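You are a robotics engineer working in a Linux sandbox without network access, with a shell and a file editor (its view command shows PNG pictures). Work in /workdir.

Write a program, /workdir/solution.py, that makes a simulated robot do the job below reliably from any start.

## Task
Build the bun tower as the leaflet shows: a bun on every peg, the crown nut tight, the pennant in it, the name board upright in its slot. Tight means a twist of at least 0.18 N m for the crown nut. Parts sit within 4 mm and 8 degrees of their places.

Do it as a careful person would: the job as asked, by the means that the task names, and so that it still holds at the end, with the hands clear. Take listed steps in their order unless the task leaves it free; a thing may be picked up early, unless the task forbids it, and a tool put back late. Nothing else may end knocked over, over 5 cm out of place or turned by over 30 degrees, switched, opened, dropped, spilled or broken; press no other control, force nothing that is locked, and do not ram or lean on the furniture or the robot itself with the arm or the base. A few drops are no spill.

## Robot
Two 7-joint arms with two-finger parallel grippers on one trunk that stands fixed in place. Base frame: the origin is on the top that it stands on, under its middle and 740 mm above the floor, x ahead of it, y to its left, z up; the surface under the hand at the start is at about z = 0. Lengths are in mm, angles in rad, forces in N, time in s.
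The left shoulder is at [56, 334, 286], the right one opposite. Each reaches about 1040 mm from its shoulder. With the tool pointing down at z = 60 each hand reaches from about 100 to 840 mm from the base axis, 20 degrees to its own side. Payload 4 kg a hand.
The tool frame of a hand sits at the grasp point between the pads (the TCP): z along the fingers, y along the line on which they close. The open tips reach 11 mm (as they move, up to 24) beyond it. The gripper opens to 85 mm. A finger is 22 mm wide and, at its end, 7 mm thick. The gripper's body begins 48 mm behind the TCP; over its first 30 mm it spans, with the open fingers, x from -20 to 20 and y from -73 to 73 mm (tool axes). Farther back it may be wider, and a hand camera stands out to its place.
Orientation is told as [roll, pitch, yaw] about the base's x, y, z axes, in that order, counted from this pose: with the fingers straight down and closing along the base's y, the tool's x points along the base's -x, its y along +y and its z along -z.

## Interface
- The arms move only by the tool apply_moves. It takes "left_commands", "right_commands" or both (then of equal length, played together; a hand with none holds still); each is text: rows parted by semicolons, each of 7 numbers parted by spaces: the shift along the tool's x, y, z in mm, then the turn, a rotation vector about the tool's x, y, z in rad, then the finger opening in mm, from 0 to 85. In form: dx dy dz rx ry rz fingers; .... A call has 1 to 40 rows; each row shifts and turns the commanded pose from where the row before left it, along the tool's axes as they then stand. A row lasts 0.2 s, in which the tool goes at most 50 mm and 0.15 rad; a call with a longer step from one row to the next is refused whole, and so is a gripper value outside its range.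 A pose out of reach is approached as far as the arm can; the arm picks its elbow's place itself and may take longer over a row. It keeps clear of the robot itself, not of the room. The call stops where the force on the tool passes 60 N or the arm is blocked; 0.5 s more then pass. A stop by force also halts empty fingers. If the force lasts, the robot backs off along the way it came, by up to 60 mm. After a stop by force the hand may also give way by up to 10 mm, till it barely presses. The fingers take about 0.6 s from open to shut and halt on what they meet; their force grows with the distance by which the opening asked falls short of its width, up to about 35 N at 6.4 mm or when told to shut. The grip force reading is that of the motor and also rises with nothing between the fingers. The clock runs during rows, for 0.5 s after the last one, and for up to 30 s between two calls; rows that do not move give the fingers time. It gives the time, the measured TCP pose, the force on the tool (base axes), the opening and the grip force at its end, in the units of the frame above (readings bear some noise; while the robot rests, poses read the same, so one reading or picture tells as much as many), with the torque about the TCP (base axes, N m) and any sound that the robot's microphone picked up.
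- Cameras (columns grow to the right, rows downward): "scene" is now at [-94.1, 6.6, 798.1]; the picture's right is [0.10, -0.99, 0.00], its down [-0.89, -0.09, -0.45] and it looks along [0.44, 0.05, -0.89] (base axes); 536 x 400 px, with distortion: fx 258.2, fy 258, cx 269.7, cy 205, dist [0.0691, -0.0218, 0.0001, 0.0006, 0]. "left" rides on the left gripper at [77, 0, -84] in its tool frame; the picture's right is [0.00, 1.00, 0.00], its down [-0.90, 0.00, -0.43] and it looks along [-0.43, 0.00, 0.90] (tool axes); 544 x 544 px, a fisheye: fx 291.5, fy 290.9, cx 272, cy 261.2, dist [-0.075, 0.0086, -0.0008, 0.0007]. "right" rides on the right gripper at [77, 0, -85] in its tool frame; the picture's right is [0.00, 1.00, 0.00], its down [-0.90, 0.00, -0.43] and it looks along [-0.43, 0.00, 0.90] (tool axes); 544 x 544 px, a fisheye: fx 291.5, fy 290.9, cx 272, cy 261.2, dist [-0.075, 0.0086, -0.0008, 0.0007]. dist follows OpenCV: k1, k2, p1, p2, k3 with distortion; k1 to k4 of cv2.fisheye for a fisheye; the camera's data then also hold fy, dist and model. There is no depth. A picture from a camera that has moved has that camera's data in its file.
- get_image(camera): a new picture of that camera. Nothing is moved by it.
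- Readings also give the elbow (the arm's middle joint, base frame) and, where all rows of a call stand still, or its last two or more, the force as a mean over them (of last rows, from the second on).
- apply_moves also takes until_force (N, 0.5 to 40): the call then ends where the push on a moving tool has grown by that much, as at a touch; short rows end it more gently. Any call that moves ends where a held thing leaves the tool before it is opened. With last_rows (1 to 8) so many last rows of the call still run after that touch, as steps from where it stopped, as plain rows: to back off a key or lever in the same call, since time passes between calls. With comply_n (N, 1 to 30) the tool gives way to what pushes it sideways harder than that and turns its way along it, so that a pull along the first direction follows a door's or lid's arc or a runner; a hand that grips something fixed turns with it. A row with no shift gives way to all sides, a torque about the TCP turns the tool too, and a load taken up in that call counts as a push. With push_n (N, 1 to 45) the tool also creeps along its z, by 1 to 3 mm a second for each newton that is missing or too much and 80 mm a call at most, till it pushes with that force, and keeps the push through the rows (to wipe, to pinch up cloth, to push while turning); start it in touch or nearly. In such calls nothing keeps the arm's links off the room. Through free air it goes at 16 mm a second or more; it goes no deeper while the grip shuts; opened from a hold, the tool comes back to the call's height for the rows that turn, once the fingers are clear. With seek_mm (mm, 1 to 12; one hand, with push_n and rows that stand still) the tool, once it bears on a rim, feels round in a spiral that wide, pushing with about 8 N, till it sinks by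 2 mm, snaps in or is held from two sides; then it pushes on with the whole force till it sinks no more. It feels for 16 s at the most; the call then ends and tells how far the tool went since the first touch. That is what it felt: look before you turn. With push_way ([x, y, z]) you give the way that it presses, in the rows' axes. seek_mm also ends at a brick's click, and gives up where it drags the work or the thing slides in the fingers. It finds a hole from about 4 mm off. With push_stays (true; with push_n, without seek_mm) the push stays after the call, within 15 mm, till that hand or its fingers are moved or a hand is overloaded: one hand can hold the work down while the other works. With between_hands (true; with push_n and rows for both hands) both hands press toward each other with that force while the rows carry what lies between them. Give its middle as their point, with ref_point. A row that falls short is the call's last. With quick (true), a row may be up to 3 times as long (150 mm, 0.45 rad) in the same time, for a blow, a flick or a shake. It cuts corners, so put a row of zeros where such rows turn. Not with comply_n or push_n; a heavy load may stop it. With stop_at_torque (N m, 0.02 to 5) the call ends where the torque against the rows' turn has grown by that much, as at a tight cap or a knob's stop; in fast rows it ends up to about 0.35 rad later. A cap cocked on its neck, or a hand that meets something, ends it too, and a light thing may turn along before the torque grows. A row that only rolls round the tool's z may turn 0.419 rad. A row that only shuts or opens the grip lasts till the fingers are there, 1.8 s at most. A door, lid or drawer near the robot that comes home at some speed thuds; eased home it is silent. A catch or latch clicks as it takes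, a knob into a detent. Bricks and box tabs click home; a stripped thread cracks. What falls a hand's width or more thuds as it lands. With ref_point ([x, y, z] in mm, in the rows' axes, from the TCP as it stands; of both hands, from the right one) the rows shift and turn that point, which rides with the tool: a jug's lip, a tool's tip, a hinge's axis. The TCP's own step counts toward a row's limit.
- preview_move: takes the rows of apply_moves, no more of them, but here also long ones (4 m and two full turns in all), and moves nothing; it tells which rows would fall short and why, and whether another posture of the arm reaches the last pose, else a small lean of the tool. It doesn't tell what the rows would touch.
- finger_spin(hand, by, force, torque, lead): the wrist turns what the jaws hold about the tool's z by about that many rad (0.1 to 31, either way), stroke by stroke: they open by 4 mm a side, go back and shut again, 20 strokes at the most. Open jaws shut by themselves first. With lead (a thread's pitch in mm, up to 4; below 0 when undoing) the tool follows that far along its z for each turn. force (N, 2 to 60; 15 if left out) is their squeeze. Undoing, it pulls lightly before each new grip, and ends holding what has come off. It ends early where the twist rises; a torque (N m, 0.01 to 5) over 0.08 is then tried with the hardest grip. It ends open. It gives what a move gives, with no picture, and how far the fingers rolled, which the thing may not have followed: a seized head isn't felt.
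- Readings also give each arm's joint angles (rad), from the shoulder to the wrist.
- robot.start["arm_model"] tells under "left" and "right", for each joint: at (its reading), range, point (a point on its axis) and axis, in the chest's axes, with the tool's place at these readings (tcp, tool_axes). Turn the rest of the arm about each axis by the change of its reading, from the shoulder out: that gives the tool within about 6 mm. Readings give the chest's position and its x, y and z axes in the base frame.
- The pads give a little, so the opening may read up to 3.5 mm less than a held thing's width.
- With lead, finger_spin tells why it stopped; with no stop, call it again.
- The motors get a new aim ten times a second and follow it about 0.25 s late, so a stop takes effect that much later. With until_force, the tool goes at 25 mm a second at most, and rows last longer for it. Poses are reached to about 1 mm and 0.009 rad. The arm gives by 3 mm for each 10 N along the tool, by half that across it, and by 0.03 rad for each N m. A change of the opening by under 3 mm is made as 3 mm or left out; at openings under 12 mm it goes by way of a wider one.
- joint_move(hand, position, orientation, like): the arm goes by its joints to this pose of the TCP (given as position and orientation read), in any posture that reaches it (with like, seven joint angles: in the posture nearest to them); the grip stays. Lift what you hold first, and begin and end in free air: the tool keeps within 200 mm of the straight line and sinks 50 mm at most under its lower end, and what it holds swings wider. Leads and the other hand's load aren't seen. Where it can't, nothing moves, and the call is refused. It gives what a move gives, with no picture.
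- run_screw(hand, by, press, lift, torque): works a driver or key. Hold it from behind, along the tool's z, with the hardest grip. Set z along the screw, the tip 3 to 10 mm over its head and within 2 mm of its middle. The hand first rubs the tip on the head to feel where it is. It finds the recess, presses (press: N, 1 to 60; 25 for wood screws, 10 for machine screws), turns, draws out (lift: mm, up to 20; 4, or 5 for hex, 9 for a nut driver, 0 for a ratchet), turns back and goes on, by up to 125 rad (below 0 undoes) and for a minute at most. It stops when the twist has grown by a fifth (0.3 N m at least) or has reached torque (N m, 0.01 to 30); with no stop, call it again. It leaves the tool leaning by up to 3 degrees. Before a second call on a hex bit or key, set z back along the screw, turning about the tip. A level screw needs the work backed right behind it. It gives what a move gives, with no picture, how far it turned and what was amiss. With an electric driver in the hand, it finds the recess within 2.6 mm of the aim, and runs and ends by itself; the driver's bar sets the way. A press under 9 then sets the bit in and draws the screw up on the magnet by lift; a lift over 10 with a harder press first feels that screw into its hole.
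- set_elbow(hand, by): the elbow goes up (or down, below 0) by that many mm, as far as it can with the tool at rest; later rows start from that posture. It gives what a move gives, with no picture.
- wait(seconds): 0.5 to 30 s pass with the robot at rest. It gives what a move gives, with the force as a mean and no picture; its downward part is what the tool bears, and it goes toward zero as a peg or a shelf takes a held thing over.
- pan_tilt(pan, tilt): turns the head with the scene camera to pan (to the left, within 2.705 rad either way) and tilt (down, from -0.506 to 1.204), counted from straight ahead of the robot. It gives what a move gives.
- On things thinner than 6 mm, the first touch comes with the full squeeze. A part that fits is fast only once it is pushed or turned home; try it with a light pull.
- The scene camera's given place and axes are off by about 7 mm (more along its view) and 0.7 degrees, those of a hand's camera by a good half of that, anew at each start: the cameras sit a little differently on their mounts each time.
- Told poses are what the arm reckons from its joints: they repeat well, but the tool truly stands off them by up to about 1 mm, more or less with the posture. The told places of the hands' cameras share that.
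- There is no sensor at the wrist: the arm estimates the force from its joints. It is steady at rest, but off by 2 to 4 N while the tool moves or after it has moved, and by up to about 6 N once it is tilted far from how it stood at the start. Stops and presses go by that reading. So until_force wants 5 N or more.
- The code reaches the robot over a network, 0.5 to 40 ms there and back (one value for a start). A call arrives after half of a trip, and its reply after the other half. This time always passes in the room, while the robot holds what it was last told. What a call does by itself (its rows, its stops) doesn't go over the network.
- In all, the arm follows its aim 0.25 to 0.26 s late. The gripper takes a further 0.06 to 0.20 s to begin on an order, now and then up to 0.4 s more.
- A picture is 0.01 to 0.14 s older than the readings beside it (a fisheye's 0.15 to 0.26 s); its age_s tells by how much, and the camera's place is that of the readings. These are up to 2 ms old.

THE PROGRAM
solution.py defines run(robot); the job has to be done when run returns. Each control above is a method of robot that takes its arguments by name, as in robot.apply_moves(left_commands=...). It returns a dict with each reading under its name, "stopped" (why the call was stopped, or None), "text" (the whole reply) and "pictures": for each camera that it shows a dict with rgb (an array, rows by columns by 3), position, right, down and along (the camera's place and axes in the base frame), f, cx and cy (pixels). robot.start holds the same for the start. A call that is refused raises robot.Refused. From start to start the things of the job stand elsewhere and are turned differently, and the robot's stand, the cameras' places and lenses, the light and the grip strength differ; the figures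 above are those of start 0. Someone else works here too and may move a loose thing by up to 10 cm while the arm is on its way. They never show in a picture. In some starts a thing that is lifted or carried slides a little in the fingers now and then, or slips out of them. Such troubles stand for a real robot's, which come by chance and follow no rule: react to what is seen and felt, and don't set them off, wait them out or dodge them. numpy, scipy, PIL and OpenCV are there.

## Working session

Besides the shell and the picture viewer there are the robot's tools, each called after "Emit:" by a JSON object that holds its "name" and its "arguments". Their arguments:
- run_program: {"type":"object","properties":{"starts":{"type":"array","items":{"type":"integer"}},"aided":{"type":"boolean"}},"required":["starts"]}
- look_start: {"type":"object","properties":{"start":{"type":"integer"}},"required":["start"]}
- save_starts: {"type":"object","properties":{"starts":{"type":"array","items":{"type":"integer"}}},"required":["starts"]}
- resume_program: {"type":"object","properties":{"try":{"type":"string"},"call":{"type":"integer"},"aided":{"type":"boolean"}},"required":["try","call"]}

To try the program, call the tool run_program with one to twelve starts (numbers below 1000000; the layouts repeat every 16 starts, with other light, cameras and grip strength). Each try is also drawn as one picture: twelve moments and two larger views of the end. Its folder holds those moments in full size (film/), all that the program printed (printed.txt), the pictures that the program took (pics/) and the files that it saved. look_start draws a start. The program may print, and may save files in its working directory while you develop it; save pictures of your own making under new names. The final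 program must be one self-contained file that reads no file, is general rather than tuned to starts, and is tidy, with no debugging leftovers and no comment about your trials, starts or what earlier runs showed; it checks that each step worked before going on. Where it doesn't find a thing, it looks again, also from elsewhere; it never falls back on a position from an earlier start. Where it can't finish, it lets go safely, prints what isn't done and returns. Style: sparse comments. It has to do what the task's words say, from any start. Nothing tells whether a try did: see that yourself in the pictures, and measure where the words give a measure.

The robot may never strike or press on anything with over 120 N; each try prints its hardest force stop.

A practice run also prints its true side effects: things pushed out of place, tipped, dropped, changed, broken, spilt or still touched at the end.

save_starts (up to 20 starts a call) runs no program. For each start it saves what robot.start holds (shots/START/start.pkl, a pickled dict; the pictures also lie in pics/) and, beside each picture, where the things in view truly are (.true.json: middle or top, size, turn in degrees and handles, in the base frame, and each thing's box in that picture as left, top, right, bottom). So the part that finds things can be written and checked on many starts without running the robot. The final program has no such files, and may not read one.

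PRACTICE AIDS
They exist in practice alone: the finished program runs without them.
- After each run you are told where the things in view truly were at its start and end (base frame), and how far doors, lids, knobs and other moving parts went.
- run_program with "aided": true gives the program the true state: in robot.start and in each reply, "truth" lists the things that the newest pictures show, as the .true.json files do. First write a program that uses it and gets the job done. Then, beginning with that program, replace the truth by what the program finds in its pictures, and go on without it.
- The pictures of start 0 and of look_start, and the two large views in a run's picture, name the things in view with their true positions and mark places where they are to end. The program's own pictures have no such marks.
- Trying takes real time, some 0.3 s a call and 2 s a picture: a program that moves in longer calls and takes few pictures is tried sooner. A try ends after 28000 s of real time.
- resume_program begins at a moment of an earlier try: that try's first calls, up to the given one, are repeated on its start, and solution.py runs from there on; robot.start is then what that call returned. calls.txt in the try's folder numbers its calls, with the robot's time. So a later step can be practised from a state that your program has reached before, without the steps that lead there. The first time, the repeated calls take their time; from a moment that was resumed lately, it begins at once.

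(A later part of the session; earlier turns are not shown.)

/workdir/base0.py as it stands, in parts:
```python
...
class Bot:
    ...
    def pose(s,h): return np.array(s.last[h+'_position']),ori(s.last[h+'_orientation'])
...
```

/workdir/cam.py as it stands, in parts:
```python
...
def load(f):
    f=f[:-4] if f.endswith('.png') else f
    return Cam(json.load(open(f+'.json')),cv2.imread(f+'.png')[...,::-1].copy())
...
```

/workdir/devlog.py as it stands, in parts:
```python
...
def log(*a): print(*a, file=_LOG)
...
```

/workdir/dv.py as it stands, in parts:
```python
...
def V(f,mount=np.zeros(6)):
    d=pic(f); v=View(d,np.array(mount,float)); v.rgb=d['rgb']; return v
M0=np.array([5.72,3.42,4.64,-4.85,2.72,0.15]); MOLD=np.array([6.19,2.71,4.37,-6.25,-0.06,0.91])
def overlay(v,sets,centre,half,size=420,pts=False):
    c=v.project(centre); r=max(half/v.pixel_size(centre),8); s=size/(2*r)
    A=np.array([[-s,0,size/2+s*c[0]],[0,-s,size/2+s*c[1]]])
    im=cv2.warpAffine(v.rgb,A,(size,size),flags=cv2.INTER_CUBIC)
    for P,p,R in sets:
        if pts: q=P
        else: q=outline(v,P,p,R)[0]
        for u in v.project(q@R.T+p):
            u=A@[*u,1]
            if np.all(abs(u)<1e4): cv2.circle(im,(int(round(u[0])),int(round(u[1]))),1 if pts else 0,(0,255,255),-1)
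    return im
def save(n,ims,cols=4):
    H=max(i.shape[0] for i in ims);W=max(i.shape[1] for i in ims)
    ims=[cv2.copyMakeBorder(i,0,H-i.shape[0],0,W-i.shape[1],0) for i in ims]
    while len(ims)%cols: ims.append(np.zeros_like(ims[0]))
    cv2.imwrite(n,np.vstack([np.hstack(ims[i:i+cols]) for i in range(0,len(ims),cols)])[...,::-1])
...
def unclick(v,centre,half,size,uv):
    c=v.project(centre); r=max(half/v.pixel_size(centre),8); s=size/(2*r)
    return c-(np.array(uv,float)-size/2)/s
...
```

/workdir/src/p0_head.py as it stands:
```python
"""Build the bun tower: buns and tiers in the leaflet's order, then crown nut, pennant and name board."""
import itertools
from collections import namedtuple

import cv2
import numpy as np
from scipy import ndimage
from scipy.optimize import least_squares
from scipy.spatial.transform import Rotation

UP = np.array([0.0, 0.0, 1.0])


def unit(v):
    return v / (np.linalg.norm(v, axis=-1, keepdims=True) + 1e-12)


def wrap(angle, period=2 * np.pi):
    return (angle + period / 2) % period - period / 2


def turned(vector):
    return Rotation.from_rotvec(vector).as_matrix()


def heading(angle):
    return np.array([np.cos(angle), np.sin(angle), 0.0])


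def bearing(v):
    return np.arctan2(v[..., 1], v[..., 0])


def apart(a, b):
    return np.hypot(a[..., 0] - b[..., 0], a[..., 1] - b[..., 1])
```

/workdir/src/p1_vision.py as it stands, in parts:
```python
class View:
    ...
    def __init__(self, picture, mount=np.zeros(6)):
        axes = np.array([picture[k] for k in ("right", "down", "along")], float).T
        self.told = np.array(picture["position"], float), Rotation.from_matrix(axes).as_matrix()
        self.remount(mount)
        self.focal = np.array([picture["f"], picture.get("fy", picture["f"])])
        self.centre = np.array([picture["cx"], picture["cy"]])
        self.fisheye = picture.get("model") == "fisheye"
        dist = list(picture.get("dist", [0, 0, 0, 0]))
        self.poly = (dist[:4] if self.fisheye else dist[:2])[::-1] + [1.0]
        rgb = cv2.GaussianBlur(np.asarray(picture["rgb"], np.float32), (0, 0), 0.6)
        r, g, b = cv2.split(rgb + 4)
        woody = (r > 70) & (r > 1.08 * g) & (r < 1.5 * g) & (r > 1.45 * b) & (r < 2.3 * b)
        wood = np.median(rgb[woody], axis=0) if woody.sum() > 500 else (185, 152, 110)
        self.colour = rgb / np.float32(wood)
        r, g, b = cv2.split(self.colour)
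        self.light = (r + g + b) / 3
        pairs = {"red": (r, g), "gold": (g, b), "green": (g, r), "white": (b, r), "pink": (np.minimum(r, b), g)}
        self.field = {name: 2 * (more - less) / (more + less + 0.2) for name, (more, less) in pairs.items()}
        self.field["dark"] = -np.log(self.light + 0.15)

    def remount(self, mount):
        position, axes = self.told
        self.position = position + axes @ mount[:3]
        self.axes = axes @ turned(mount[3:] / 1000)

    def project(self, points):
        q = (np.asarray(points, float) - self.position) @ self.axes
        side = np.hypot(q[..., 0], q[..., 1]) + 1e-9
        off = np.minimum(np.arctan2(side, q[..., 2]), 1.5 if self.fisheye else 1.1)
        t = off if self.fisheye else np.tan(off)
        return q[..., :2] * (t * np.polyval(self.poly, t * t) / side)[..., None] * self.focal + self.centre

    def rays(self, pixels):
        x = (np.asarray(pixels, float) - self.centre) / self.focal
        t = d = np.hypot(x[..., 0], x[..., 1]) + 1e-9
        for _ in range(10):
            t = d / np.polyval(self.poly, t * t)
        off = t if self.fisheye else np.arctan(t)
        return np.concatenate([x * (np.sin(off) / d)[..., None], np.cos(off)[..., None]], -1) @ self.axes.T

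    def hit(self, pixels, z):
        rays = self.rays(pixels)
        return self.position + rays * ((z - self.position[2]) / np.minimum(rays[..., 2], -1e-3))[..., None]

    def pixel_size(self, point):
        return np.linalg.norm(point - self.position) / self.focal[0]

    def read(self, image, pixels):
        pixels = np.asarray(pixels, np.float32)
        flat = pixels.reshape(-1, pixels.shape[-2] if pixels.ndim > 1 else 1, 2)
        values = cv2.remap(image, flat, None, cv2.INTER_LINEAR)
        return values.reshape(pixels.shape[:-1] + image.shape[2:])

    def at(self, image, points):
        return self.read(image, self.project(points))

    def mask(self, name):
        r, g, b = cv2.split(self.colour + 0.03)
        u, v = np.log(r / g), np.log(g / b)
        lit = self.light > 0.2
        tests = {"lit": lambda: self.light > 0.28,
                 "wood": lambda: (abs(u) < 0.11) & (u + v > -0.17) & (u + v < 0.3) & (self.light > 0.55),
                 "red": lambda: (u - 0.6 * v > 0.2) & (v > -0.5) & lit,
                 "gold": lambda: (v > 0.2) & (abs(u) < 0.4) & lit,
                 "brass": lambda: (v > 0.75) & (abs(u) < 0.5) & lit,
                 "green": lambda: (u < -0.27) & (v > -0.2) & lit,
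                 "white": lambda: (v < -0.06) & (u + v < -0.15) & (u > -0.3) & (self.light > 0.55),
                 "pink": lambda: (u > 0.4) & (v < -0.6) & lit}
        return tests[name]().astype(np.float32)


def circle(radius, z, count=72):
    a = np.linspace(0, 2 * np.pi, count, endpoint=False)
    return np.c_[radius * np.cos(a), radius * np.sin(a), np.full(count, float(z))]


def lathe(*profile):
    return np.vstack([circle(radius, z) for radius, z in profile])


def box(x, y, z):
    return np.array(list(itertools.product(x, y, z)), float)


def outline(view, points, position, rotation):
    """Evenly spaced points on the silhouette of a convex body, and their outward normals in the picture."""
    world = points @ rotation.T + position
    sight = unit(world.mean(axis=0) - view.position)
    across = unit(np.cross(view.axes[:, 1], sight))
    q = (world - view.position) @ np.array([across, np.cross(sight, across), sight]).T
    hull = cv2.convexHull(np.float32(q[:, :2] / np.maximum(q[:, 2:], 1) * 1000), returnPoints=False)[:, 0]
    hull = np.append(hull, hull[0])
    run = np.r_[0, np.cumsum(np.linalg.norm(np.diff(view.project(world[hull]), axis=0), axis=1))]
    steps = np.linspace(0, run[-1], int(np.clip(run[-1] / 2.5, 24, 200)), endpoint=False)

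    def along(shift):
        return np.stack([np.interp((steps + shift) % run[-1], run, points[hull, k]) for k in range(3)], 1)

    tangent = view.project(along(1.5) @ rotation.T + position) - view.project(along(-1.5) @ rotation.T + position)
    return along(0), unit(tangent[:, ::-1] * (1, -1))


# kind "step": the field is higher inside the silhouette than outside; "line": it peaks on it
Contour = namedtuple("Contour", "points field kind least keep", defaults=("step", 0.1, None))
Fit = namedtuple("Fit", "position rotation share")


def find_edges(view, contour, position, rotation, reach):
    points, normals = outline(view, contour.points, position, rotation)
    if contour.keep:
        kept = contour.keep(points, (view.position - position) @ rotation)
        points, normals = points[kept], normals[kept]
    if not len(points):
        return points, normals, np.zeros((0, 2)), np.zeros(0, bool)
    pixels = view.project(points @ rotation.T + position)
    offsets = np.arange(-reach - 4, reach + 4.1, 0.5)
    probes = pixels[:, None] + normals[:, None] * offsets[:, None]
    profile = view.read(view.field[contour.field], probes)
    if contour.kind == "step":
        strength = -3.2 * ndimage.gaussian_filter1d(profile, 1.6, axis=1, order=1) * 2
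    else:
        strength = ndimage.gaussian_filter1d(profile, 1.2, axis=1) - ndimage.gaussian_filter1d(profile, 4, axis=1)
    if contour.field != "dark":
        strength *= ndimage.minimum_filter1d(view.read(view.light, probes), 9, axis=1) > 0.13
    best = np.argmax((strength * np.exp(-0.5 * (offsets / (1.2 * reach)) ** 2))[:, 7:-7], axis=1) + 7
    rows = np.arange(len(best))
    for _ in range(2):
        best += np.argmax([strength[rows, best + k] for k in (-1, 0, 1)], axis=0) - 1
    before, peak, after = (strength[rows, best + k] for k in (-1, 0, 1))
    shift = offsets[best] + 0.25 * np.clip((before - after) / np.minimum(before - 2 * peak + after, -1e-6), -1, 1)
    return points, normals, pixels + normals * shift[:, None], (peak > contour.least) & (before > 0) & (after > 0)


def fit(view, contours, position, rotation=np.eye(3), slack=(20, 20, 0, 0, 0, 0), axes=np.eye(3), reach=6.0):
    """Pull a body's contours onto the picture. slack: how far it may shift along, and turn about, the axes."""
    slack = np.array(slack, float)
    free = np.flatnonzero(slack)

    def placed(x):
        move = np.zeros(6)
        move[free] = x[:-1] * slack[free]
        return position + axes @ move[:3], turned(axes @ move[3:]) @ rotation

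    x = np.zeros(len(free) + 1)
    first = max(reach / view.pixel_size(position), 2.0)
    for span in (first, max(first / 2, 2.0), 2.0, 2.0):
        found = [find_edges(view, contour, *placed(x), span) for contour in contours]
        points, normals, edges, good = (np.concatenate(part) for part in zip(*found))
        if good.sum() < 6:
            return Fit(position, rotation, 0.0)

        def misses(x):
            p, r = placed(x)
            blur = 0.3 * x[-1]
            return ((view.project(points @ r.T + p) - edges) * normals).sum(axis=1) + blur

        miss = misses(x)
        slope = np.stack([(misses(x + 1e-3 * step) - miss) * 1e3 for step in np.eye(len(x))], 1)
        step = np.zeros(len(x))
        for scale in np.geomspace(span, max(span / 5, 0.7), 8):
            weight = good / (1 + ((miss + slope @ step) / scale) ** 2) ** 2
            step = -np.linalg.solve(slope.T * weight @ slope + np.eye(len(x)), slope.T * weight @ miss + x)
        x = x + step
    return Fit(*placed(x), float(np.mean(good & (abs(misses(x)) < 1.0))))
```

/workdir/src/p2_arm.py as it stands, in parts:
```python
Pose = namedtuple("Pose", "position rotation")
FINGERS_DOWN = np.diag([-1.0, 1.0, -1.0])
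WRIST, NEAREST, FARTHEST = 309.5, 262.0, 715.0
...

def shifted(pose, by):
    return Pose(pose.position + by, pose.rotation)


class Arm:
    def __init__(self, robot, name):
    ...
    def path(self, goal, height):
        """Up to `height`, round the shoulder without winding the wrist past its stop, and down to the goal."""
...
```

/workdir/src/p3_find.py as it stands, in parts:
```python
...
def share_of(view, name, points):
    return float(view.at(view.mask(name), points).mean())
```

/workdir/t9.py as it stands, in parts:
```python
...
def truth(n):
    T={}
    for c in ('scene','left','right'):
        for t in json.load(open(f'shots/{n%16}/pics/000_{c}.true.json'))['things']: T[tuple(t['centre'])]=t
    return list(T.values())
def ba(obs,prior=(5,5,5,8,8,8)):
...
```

```bash
cd /workdir
cat > t10.py <<'EOF'
from dv import *
from t9 import ba,truth
T=truth(0); B=np.array([t['centre'] for t in T if 'model' in t['name']]); B[:,2]=0
obs=[]
for f in sorted(glob.glob('runs/013_start0/pics/*right.png')+glob.glob('runs/01[01]_start0/pics/*right.png')+glob.glob('runs/00[34]_start0/pics/*right.png')):
    v=V(f,M0)
    for k,b in enumerate(B):
        if k==8 and '/01' in f: continue
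        if v.pixel_size(b)>1.8 or np.any(abs(v.project(b)-272)>250) or share_of(v,'white',circle(17,22)+b)<.75: continue
        r=fit(v,[Contour(circle(11.6,28.8),'red','step',.08)],b,slack=(3,3,0,0,0,0),reach=2.5)
        if r.share>.6: obs.append((v,k,r.position+[0,0,28.8]))
m,r,L,sd=ba(obs); print(len(obs),m.round(2),sd.round(1),np.median(abs(r)))
M=m
A=np.array([391.6,-10.3,0]); R=turned(UP*np.radians(8))
ims=[]
for f in ('233','220','201','189'):
    v=V(f'runs/013_start0/pics/{f}_right',M)
    out=[]
    for c in (Contour(lathe((64,122),(64,128)),'green'),Contour(lathe((76,70),(76,76)),'gold'),Contour(lathe((92,0),(92,24)),'red')):
        r=fit(v,[c],A,reach=3); out+=[r.position[:2].round(1),round(r.share,2)]
    print(f,*out)
    ims.append(overlay(v,[(np.vstack([circle(92,24),circle(92,0),circle(76,76),circle(64,128),box((-113,-97),(-39,39),(0,20))]),A,R)],A+[-50,0,30] if f>'21' else A+[0,0,60],90,800,True))
save('v/a.png',ims,2)
EOF
python3 t10.py
```

```text
170 [ 6.38  3.58  4.28 -6.65  0.82  1.71] [0.2 0.2 0.2 0.6 0.6 0.7] 0.28417903097839314
233 [393. -10.] 0.59 [390.1 -10.5] 0.51 [392.7 -10.1] 0.24
220 [392.5  -9.7] 0.59 [392.4 -10.2] 0.32 [393.8  -9.1] 0.17
201 [390.7 -10.4] 0.89 [392.9 -10.4] 0.52 [390.1  -9.9] 0.62
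189 [390.9 -10.3] 0.96 [393.1 -10.3] 0.51 [390.2  -9.9] 0.59
```

View /workdir/v/a.png

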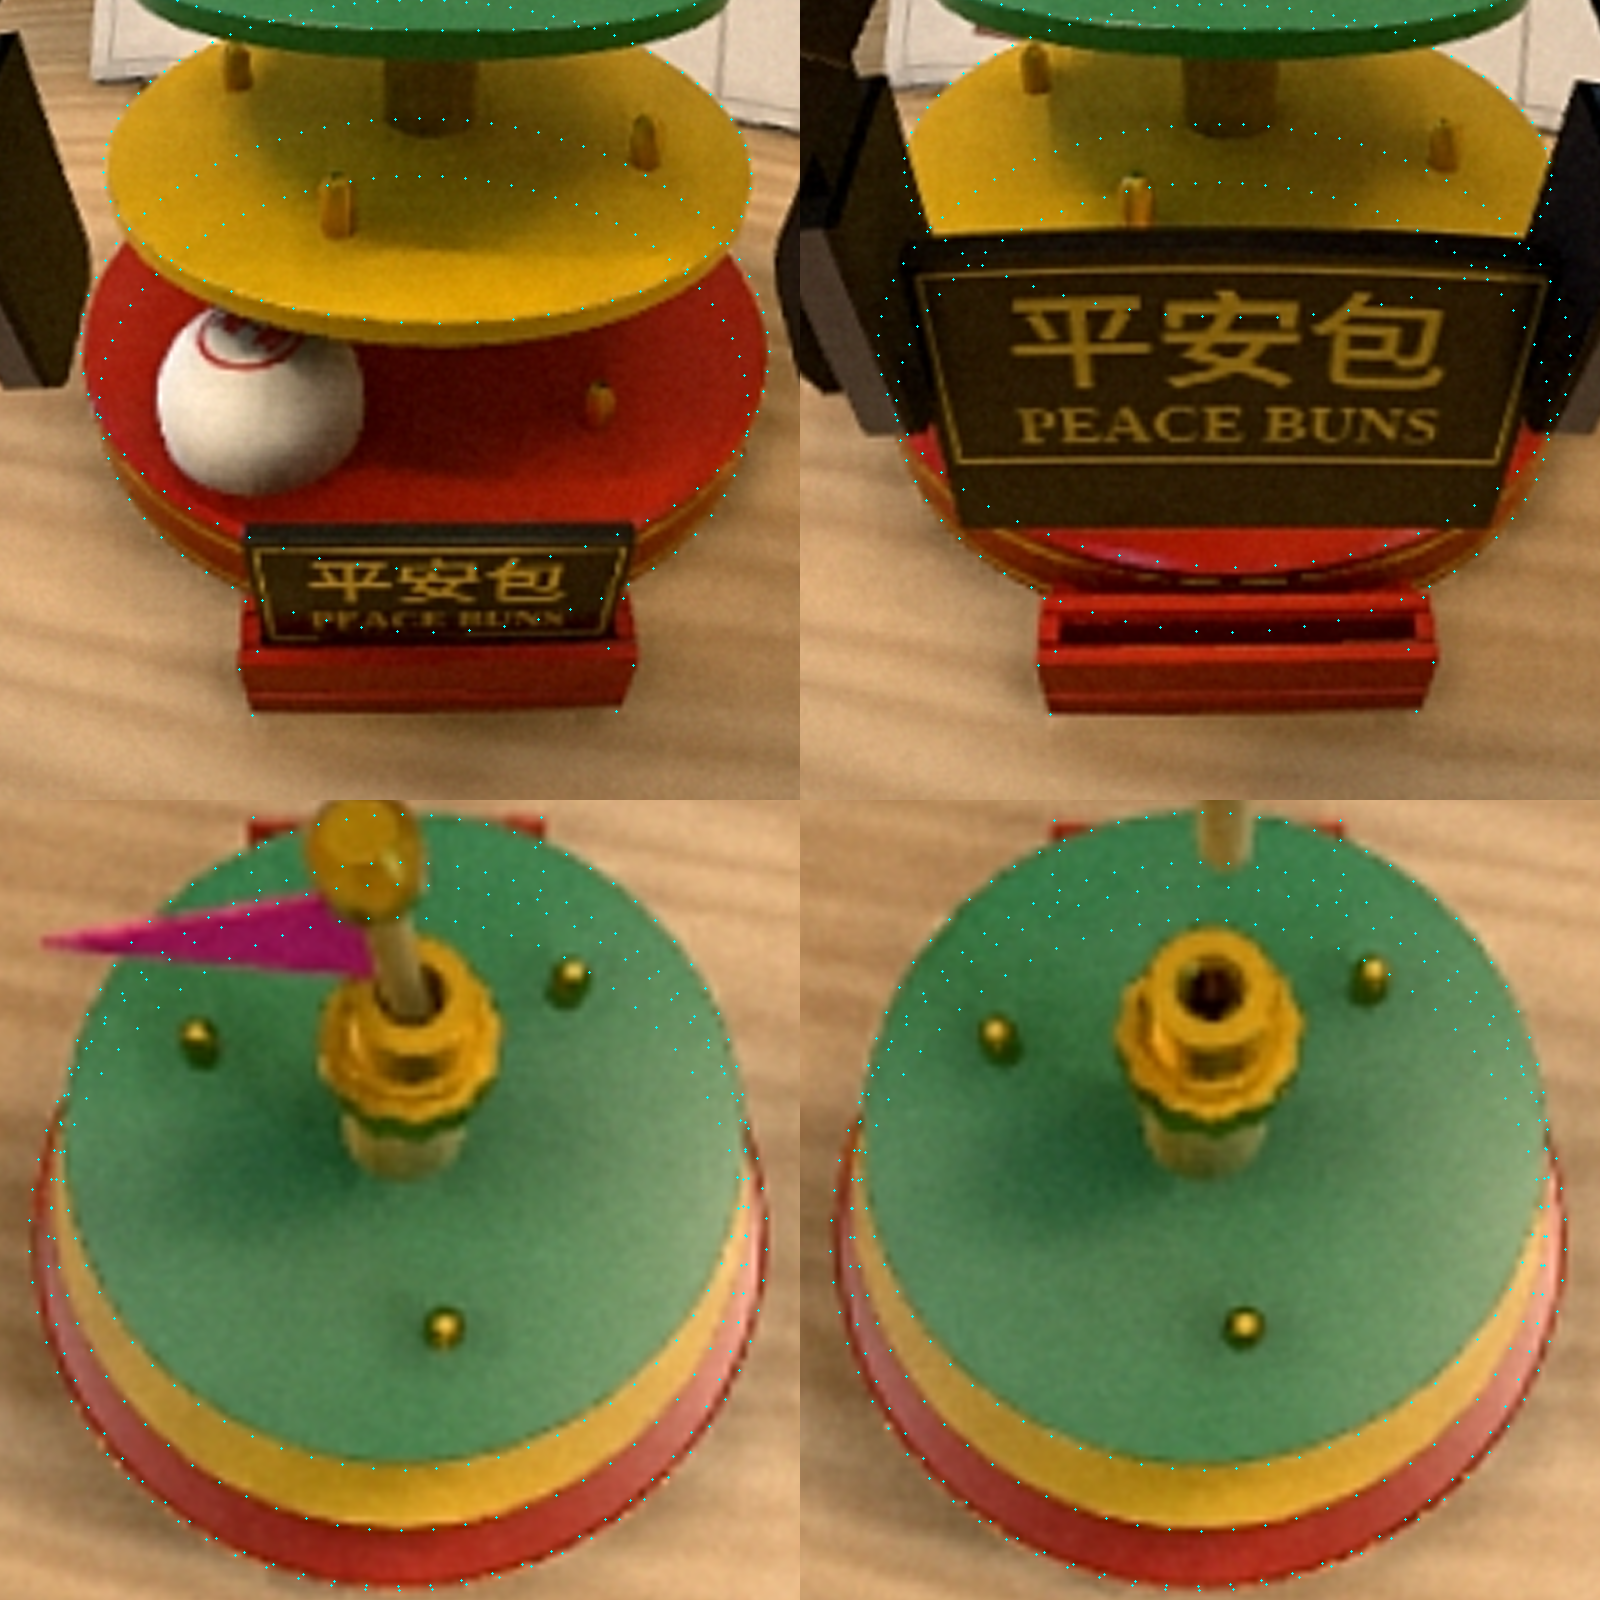

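```bash
cd /workdir && sed -i 's/^M0=np.array(\[5.72[^;]*;/M0=np.array([6.38,3.58,4.28,-6.65,0.82,1.71]);/' dv.py && python3 - <<'EOF'
s=open('/workdir/src/p1_vision.py').read()
a=s.index('        self.field["dark"]'); b=s.index('    def remount')
s=s[:a]+'''        self.field["dark"] = -np.log(self.light + 0.15)
        u, v = np.log((r + 0.03) / (g + 0.03)), np.log((g + 0.03) / (b + 0.03))
        lit = self.light > 0.2
        tests = {"wood": (abs(u) < 0.12) & (u + v > -0.17) & (u + v < 0.35) & (self.light > 0.5),
                 "red": (u - 0.6 * v > 0.2) & (v > -0.5) & lit,
                 "gold": (v > 0.22) & (abs(u) < 0.4) & lit,
                 "brass": (v > 0.5) & (abs(u) < 0.5) & lit,
                 "green": (u < -0.27) & (v > -0.2) & lit,
                 "white": (v < -0.06) & (u + v < -0.15) & (u > -0.3) & (self.light > 0.55),
                 "pink": (u > 0.4) & (v < -0.5) & lit,
                 "dark": self.light < 0.36}
        self.mask = {name: np.float32(test) for name, test in tests.items()}

'''+s[b:]
a=s.index('    def mask(self'); b=s.index('def circle')
s=s[:a]+'''    def share(self, name, points):
        return self.at(self.mask[name], points).mean(axis=-1)


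'''+s[b:]
a=s.index('    profile = view.read(view.field'); b=s.index('    def placed(x)')
s=s[:a]+'''    profile = view.read(view.field[contour.field], probes)
    if contour.kind == "step":
        strength = -6.4 * ndimage.gaussian_filter1d(profile, 1.6, axis=1, order=1)
        change = ndimage.gaussian_filter1d(view.read(view.colour, probes), 1.4, axis=1, order=1)
        sharp = np.linalg.norm(change, axis=2) * (strength > 0)
    else:
        sharp = strength = ndimage.gaussian_filter1d(profile, 4, axis=1) - ndimage.gaussian_filter1d(profile, 1, axis=1)
    if contour.field != "dark":
        strength *= ndimage.minimum_filter1d(view.read(view.light, probes), 9, axis=1) > 0.13
    best = np.argmax((strength * np.exp(-0.5 * (offsets / (1.2 * reach)) ** 2))[:, 7:-7], axis=1) + 7
    rows = np.arange(len(best))
    good = strength[rows, best] > contour.least
    for _ in range(3):
        best += np.argmax([sharp[rows, best + k] for k in (-1, 0, 1)], axis=0) - 1
    before, peak, after = (sharp[rows, best + k] for k in (-1, 0, 1))
    shift = offsets[best] + 0.25 * np.clip((before - after) / np.minimum(before - 2 * peak + after, -1e-6), -1, 1)
    return points, normals, pixels + normals * shift[:, None], good


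def fit(view, contours, pose, slack=(20, 20, 0, 0, 0, 0), axes=np.eye(3), pivot=0.0, reach=6.0):
    """Pull a body's contours onto the picture; gives its pose and the share of the contours that match.

    slack: how far the body may shift along the axes, and turn about them at its height `pivot`."""
    slack = np.array(slack, float)
    free = np.flatnonzero(slack)

'''+'''    def placed(x):
        move = np.zeros(6)
        move[free] = x[:-1] * slack[free]
        rotation = turned(axes @ move[3:]) @ pose.rotation
        return Pose(pose.position + axes @ move[:3] + pivot * (pose.rotation - rotation)[:, 2], rotation)

    x = np.zeros(len(free) + 1)
    first = max(reach / view.pixel_size(pose.position), 2.0)
    for span in (first, max(first / 2, 2.0), max(first / 4, 2.0), 2.0):
        found = [find_edges(view, contour, placed(x), span) for contour in contours]
        points, normals, edges, good = (np.concatenate(part) for part in zip(*found))
        if good.sum() < 6:
            return pose, 0.0

        def misses(x):
            blur = 0.15 * x[-1]
            return ((view.project(placed(x).carry(points)) - edges) * normals).sum(axis=1) + blur

        miss = misses(x)
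        slope = np.stack([(misses(x + 1e-3 * step) - miss) * 1e3 for step in np.eye(len(x))], 1)
        step = np.zeros(len(x))
        for scale in np.geomspace(span, max(span / 5, 0.7), 8):
            weight = good / (1 + ((miss + slope @ step) / scale) ** 2) ** 2
            step = -np.linalg.solve(slope.T * weight @ slope + np.eye(len(x)), slope.T * weight @ miss + x)
        x = x + step
    return placed(x), float(np.mean(good & (abs(misses(x)) < 1.0)))
'''
s=s.replace('''def outline(view, points, position, rotation):''','def outline(view, points, pose):').replace("world = points @ rotation.T + position","world = pose.carry(points)")
s=s.replace("view.project(along(1.5) @ rotation.T + position) - view.project(along(-1.5) @ rotation.T + position)","view.project(pose.carry(along(1.5))) - view.project(pose.carry(along(-1.5)))")
s=s.replace("def find_edges(view, contour, position, rotation, reach):","def find_edges(view, contour, pose, reach):").replace("outline(view, contour.points, position, rotation)","outline(view, contour.points, pose)")
s=s.replace("contour.keep(points, (view.position - position) @ rotation)","contour.keep(points)").replace("view.project(points @ rotation.T + position)","view.project(pose.carry(points))")
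s=s.replace('Fit = namedtuple("Fit", "position rotation share")\n','').replace('"line": it peaks on it','"line": it dips on it')
open('/workdir/src/p1_vision.py','w').write(s)

s=open('/workdir/src/p0_head.py').read()
s+='''

class Pose(namedtuple("Pose", "position rotation")):
    @staticmethod
    def upright(position, yaw=0.0):
        return Pose(np.array(position, float), turned(UP * yaw))

    @property
    def yaw(self):
        return bearing(self.rotation[:, 0])

    @property
    def tilt(self):
        return np.arccos(np.clip(self.rotation[2, 2], -1, 1))

    def carry(self, points):
        return np.asarray(points, float) @ self.rotation.T + self.position

    def __matmul__(self, other):
        return Pose(self.carry(other.position), self.rotation @ other.rotation)

    def inverse(self):
        return Pose(-self.position @ self.rotation, self.rotation.T)

    def shifted(self, by):
        return Pose(self.position + by, self.rotation)

    def raised(self, by):
        return self.shifted(UP * by)


'''
open('/workdir/src/p0_head.py','w').write(s)
s=open('/workdir/src/p2_arm.py').read()
s=s.replace('Pose = namedtuple("Pose", "position rotation")\n','\n\n').replace('''def shifted(pose, by):
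    return Pose(pose.position + by, pose.rotation)


''','')
open('/workdir/src/p2_arm.py','w').write(s)
s=open('/workdir/dv.py').read()
s=s.replace("for P,p,R in sets:","for P,pose in sets:").replace("outline(v,P,p,R)","outline(v,P,pose)").replace("v.project(q@R.T+p)","v.project(pose.carry(q))")
s+='''
U=Pose.upright
np.set_printoptions(precision=1,suppress=True,linewidth=200)
def truth(n):
    T={}
    for c in ('scene','left','right'):
        for t in json.load(open(f'/workdir/shots/{n%16}/pics/000_{c}.true.json'))['things']: T[tuple(t['centre'])]=t
    return list(T.values())
'''
open('/workdir/dv.py','w').write(s)
EOF
cat > t10.py <<'EOF'
from dv import *
A=U([391.6,-10.3,0],np.radians(8))
for f in ('233','220','201','189','170'):
    v=V(f'runs/013_start0/pics/{f}_right',M0)
    out=[]
    for c in (Contour(lathe((64,122),(64,128)),'green'),Contour(lathe((76,70),(76,76)),'gold'),Contour(lathe((92,0),(92,23),(91,24)),'red')):
        r,s=fit(v,[c],A,reach=3); out+=[r.position[:2].round(1),round(s,2)]
    print(f,v.position.round(),*out)
ims=[]
v=V('runs/013_start0/pics/216_right',M0); ims.append(overlay(v,[],v.position+v.rays([272,300])*110,50,800))
v=V('runs/013_start0/pics/189_right',M0); ims.append(overlay(v,[],v.position+v.rays([272,300])*130,55,800))
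v=V('runs/013_start0/pics/223_right',M0); ims.append(overlay(v,[(np.vstack([box((-113,-97),(-40,40),(0,22)),box((-108,-102),(-35.5,35.5),(22,))]),A)],A.carry([-105,0,20]),50,800,True))
v=V('runs/007_start0/pics/013_right',M0); A0=U([394.4,-11.1,0],np.radians(5.2)); ims.append(overlay(v,[(np.vstack([box((-113,-97),(-40,40),(0,22)),box((-108,-102),(-35.5,35.5),(22,))]),A0)],A0.carry([-105,0,20]),50,800,True))
save('v/a.png',ims,2)
EOF
python3 t10.py
```

```text
233 [179. -33. 195.] [392.4 -10.1] 0.65 [392.  -10.5] 0.75 [391.7 -10.1] 0.39
220 [170. -34. 196.] [391.8  -9.9] 0.62 [393.3 -10.2] 0.37 [391.1 -10.1] 0.21
201 [464.  -4. 423.] [390.8 -10.3] 0.89 [390.8 -10.4] 0.5 [390.9  -9.9] 0.62
189 [463.  -4. 413.] [390.8 -10.3] 0.96 [390.7 -10.4] 0.48 [391.   -9.8] 0.59
170 [454. -47. 374.] [390.7 -10.2] 0.98 [390.9 -10.3] 0.46 [391.   -9.3] 0.56
```

View /workdir/v/a.png

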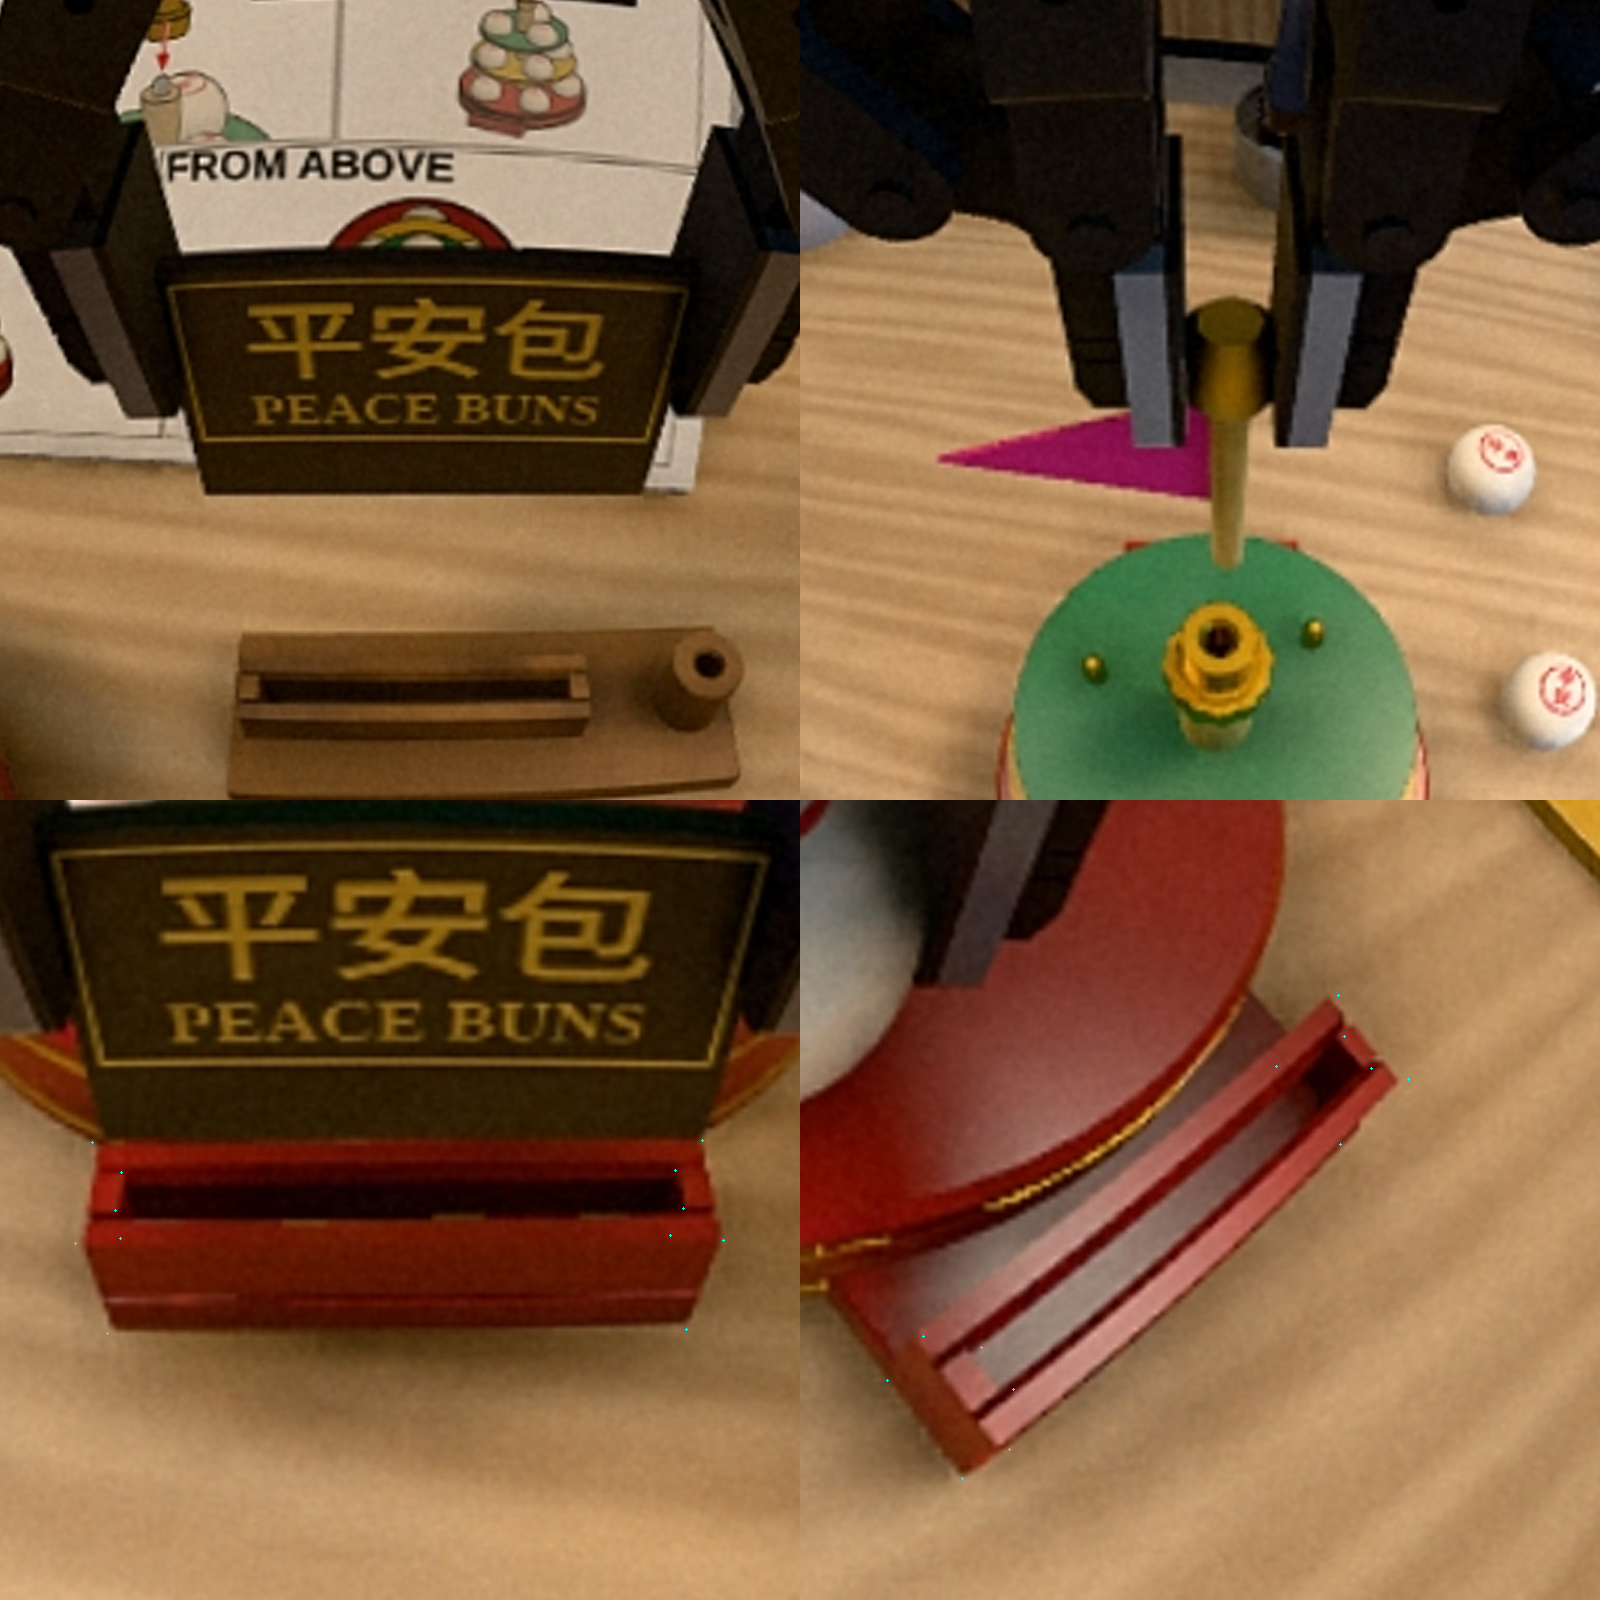

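```bash
cd /workdir && cat > t11.py <<'EOF'
from dv import *
def onplane(v,c,half,uvs,pose):
    for n,uv in uvs.items():
        d=v.rays(unclick(v,c,half,800,uv)); nrm=pose.rotation[:,0]
        p=v.position+d*((pose.position-v.position)@nrm/(d@nrm))
        print(n,pose.inverse().carry(p))
v=V('runs/013_start0/pics/216_right',M0)
onplane(v,v.position+v.rays([272,300])*110,50,dict(TL=(169,287),TR=(688,287),BL=(206,440),BR=(652,438),bl=(205,492),br=(643,492),top=(430,268),topb=(430,250)),U([468.4,-189.1,86],np.radians(4)))
v=V('runs/013_start0/pics/189_right',M0)
onplane(v,v.position+v.rays([272,300])*130,55,dict(tip=(137,458),low=(412,497),high=(412,402),pole=(428,563),knobtop=(430,320),kl=(387,330),kr=(473,330),kb=(430,412),pl=(412,500),pr=(447,500)),U([391,-9.7,329.5-87+7],np.radians(8)))
A=np.array([390.8,-10.3,0])
for uv in ((295,668),(512,633)):
    for z in (128,134,140):
        p=v.hit(unclick(v,v.position+v.rays([272,300])*130,55,800,uv),z); print(z,round(apart(p,A),1),end='; ')
print()
v=V('runs/013_start0/pics/233_right',M0)
ims=[overlay(v,[(np.vstack([circle(3,z,12)+51.5*heading(a) for z in (76,88) for a in np.radians(-59+45+np.arange(4)*90)]),U([392,-10.5,0]))],np.array([340,-10,80.]),60,700,True)]
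v=V('runs/013_start0/pics/195_right',M0)
ims+=[overlay(v,[(np.vstack([circle(3,z,12)+39*heading(a) for z in (128,140) for a in np.radians(48-30+np.arange(3)*120)]),U(A))],np.array([390,-10,140.]),60,700,True)]
v=V('runs/007_start0/pics/115_right',M0); p=np.array(json.load(open('runs/007_start0/pics/115_right.json'))['position'])
NUT=[circle(14.3,0),circle(14.3,12),circle(9,32),circle(5,32),circle(3.4,30.4)]
ims+=[overlay(v,[(np.vstack(NUT),U([340.3,-279.2,240.3]))],np.array([340,-280,255.]),30,700,True)]
v=V('runs/007_start0/pics/110_right',M0) if os.path.exists('runs/007_start0/pics/110_right.png') else V('runs/007_start0/pics/106_right',M0)
ims+=[overlay(v,[(np.vstack(NUT),U([340,-280,0]))],np.array([340,-280,15.]),30,700,True)]
save('v/a.png',ims,2)
EOF
python3 t11.py
```

```text
TL [ 0.  33.9 47.7]
TR [  0.  -32.7  48.1]
BL [ 0.  33.6 18.5]
BR [ -0.  -33.7  19. ]
bl [ 0.  35.9  6.2]
br [  0.  -35.1   6. ]
top [ 0.   0.8 49.6]
topb [ 0.   0.9 52.3]
tip [  0.  -46.   39.7]
low [ 0.  -2.8 26.1]
high [ 0.  -3.  54.5]
pole [ 0.   0.5 -0.9]
knobtop [ 0.  -0.9 72.9]
kl [ 0.  -6.2 70.9]
kr [ 0.   4.5 70.9]
kb [ 0.  -0.5 51.9]
pl [ 0.  -2.8 25. ]
pr [ 0.  3. 25.]
128 41.2; 134 39.9; 140 38.6; 128 42.0; 134 40.0; 140 38.1; 
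```

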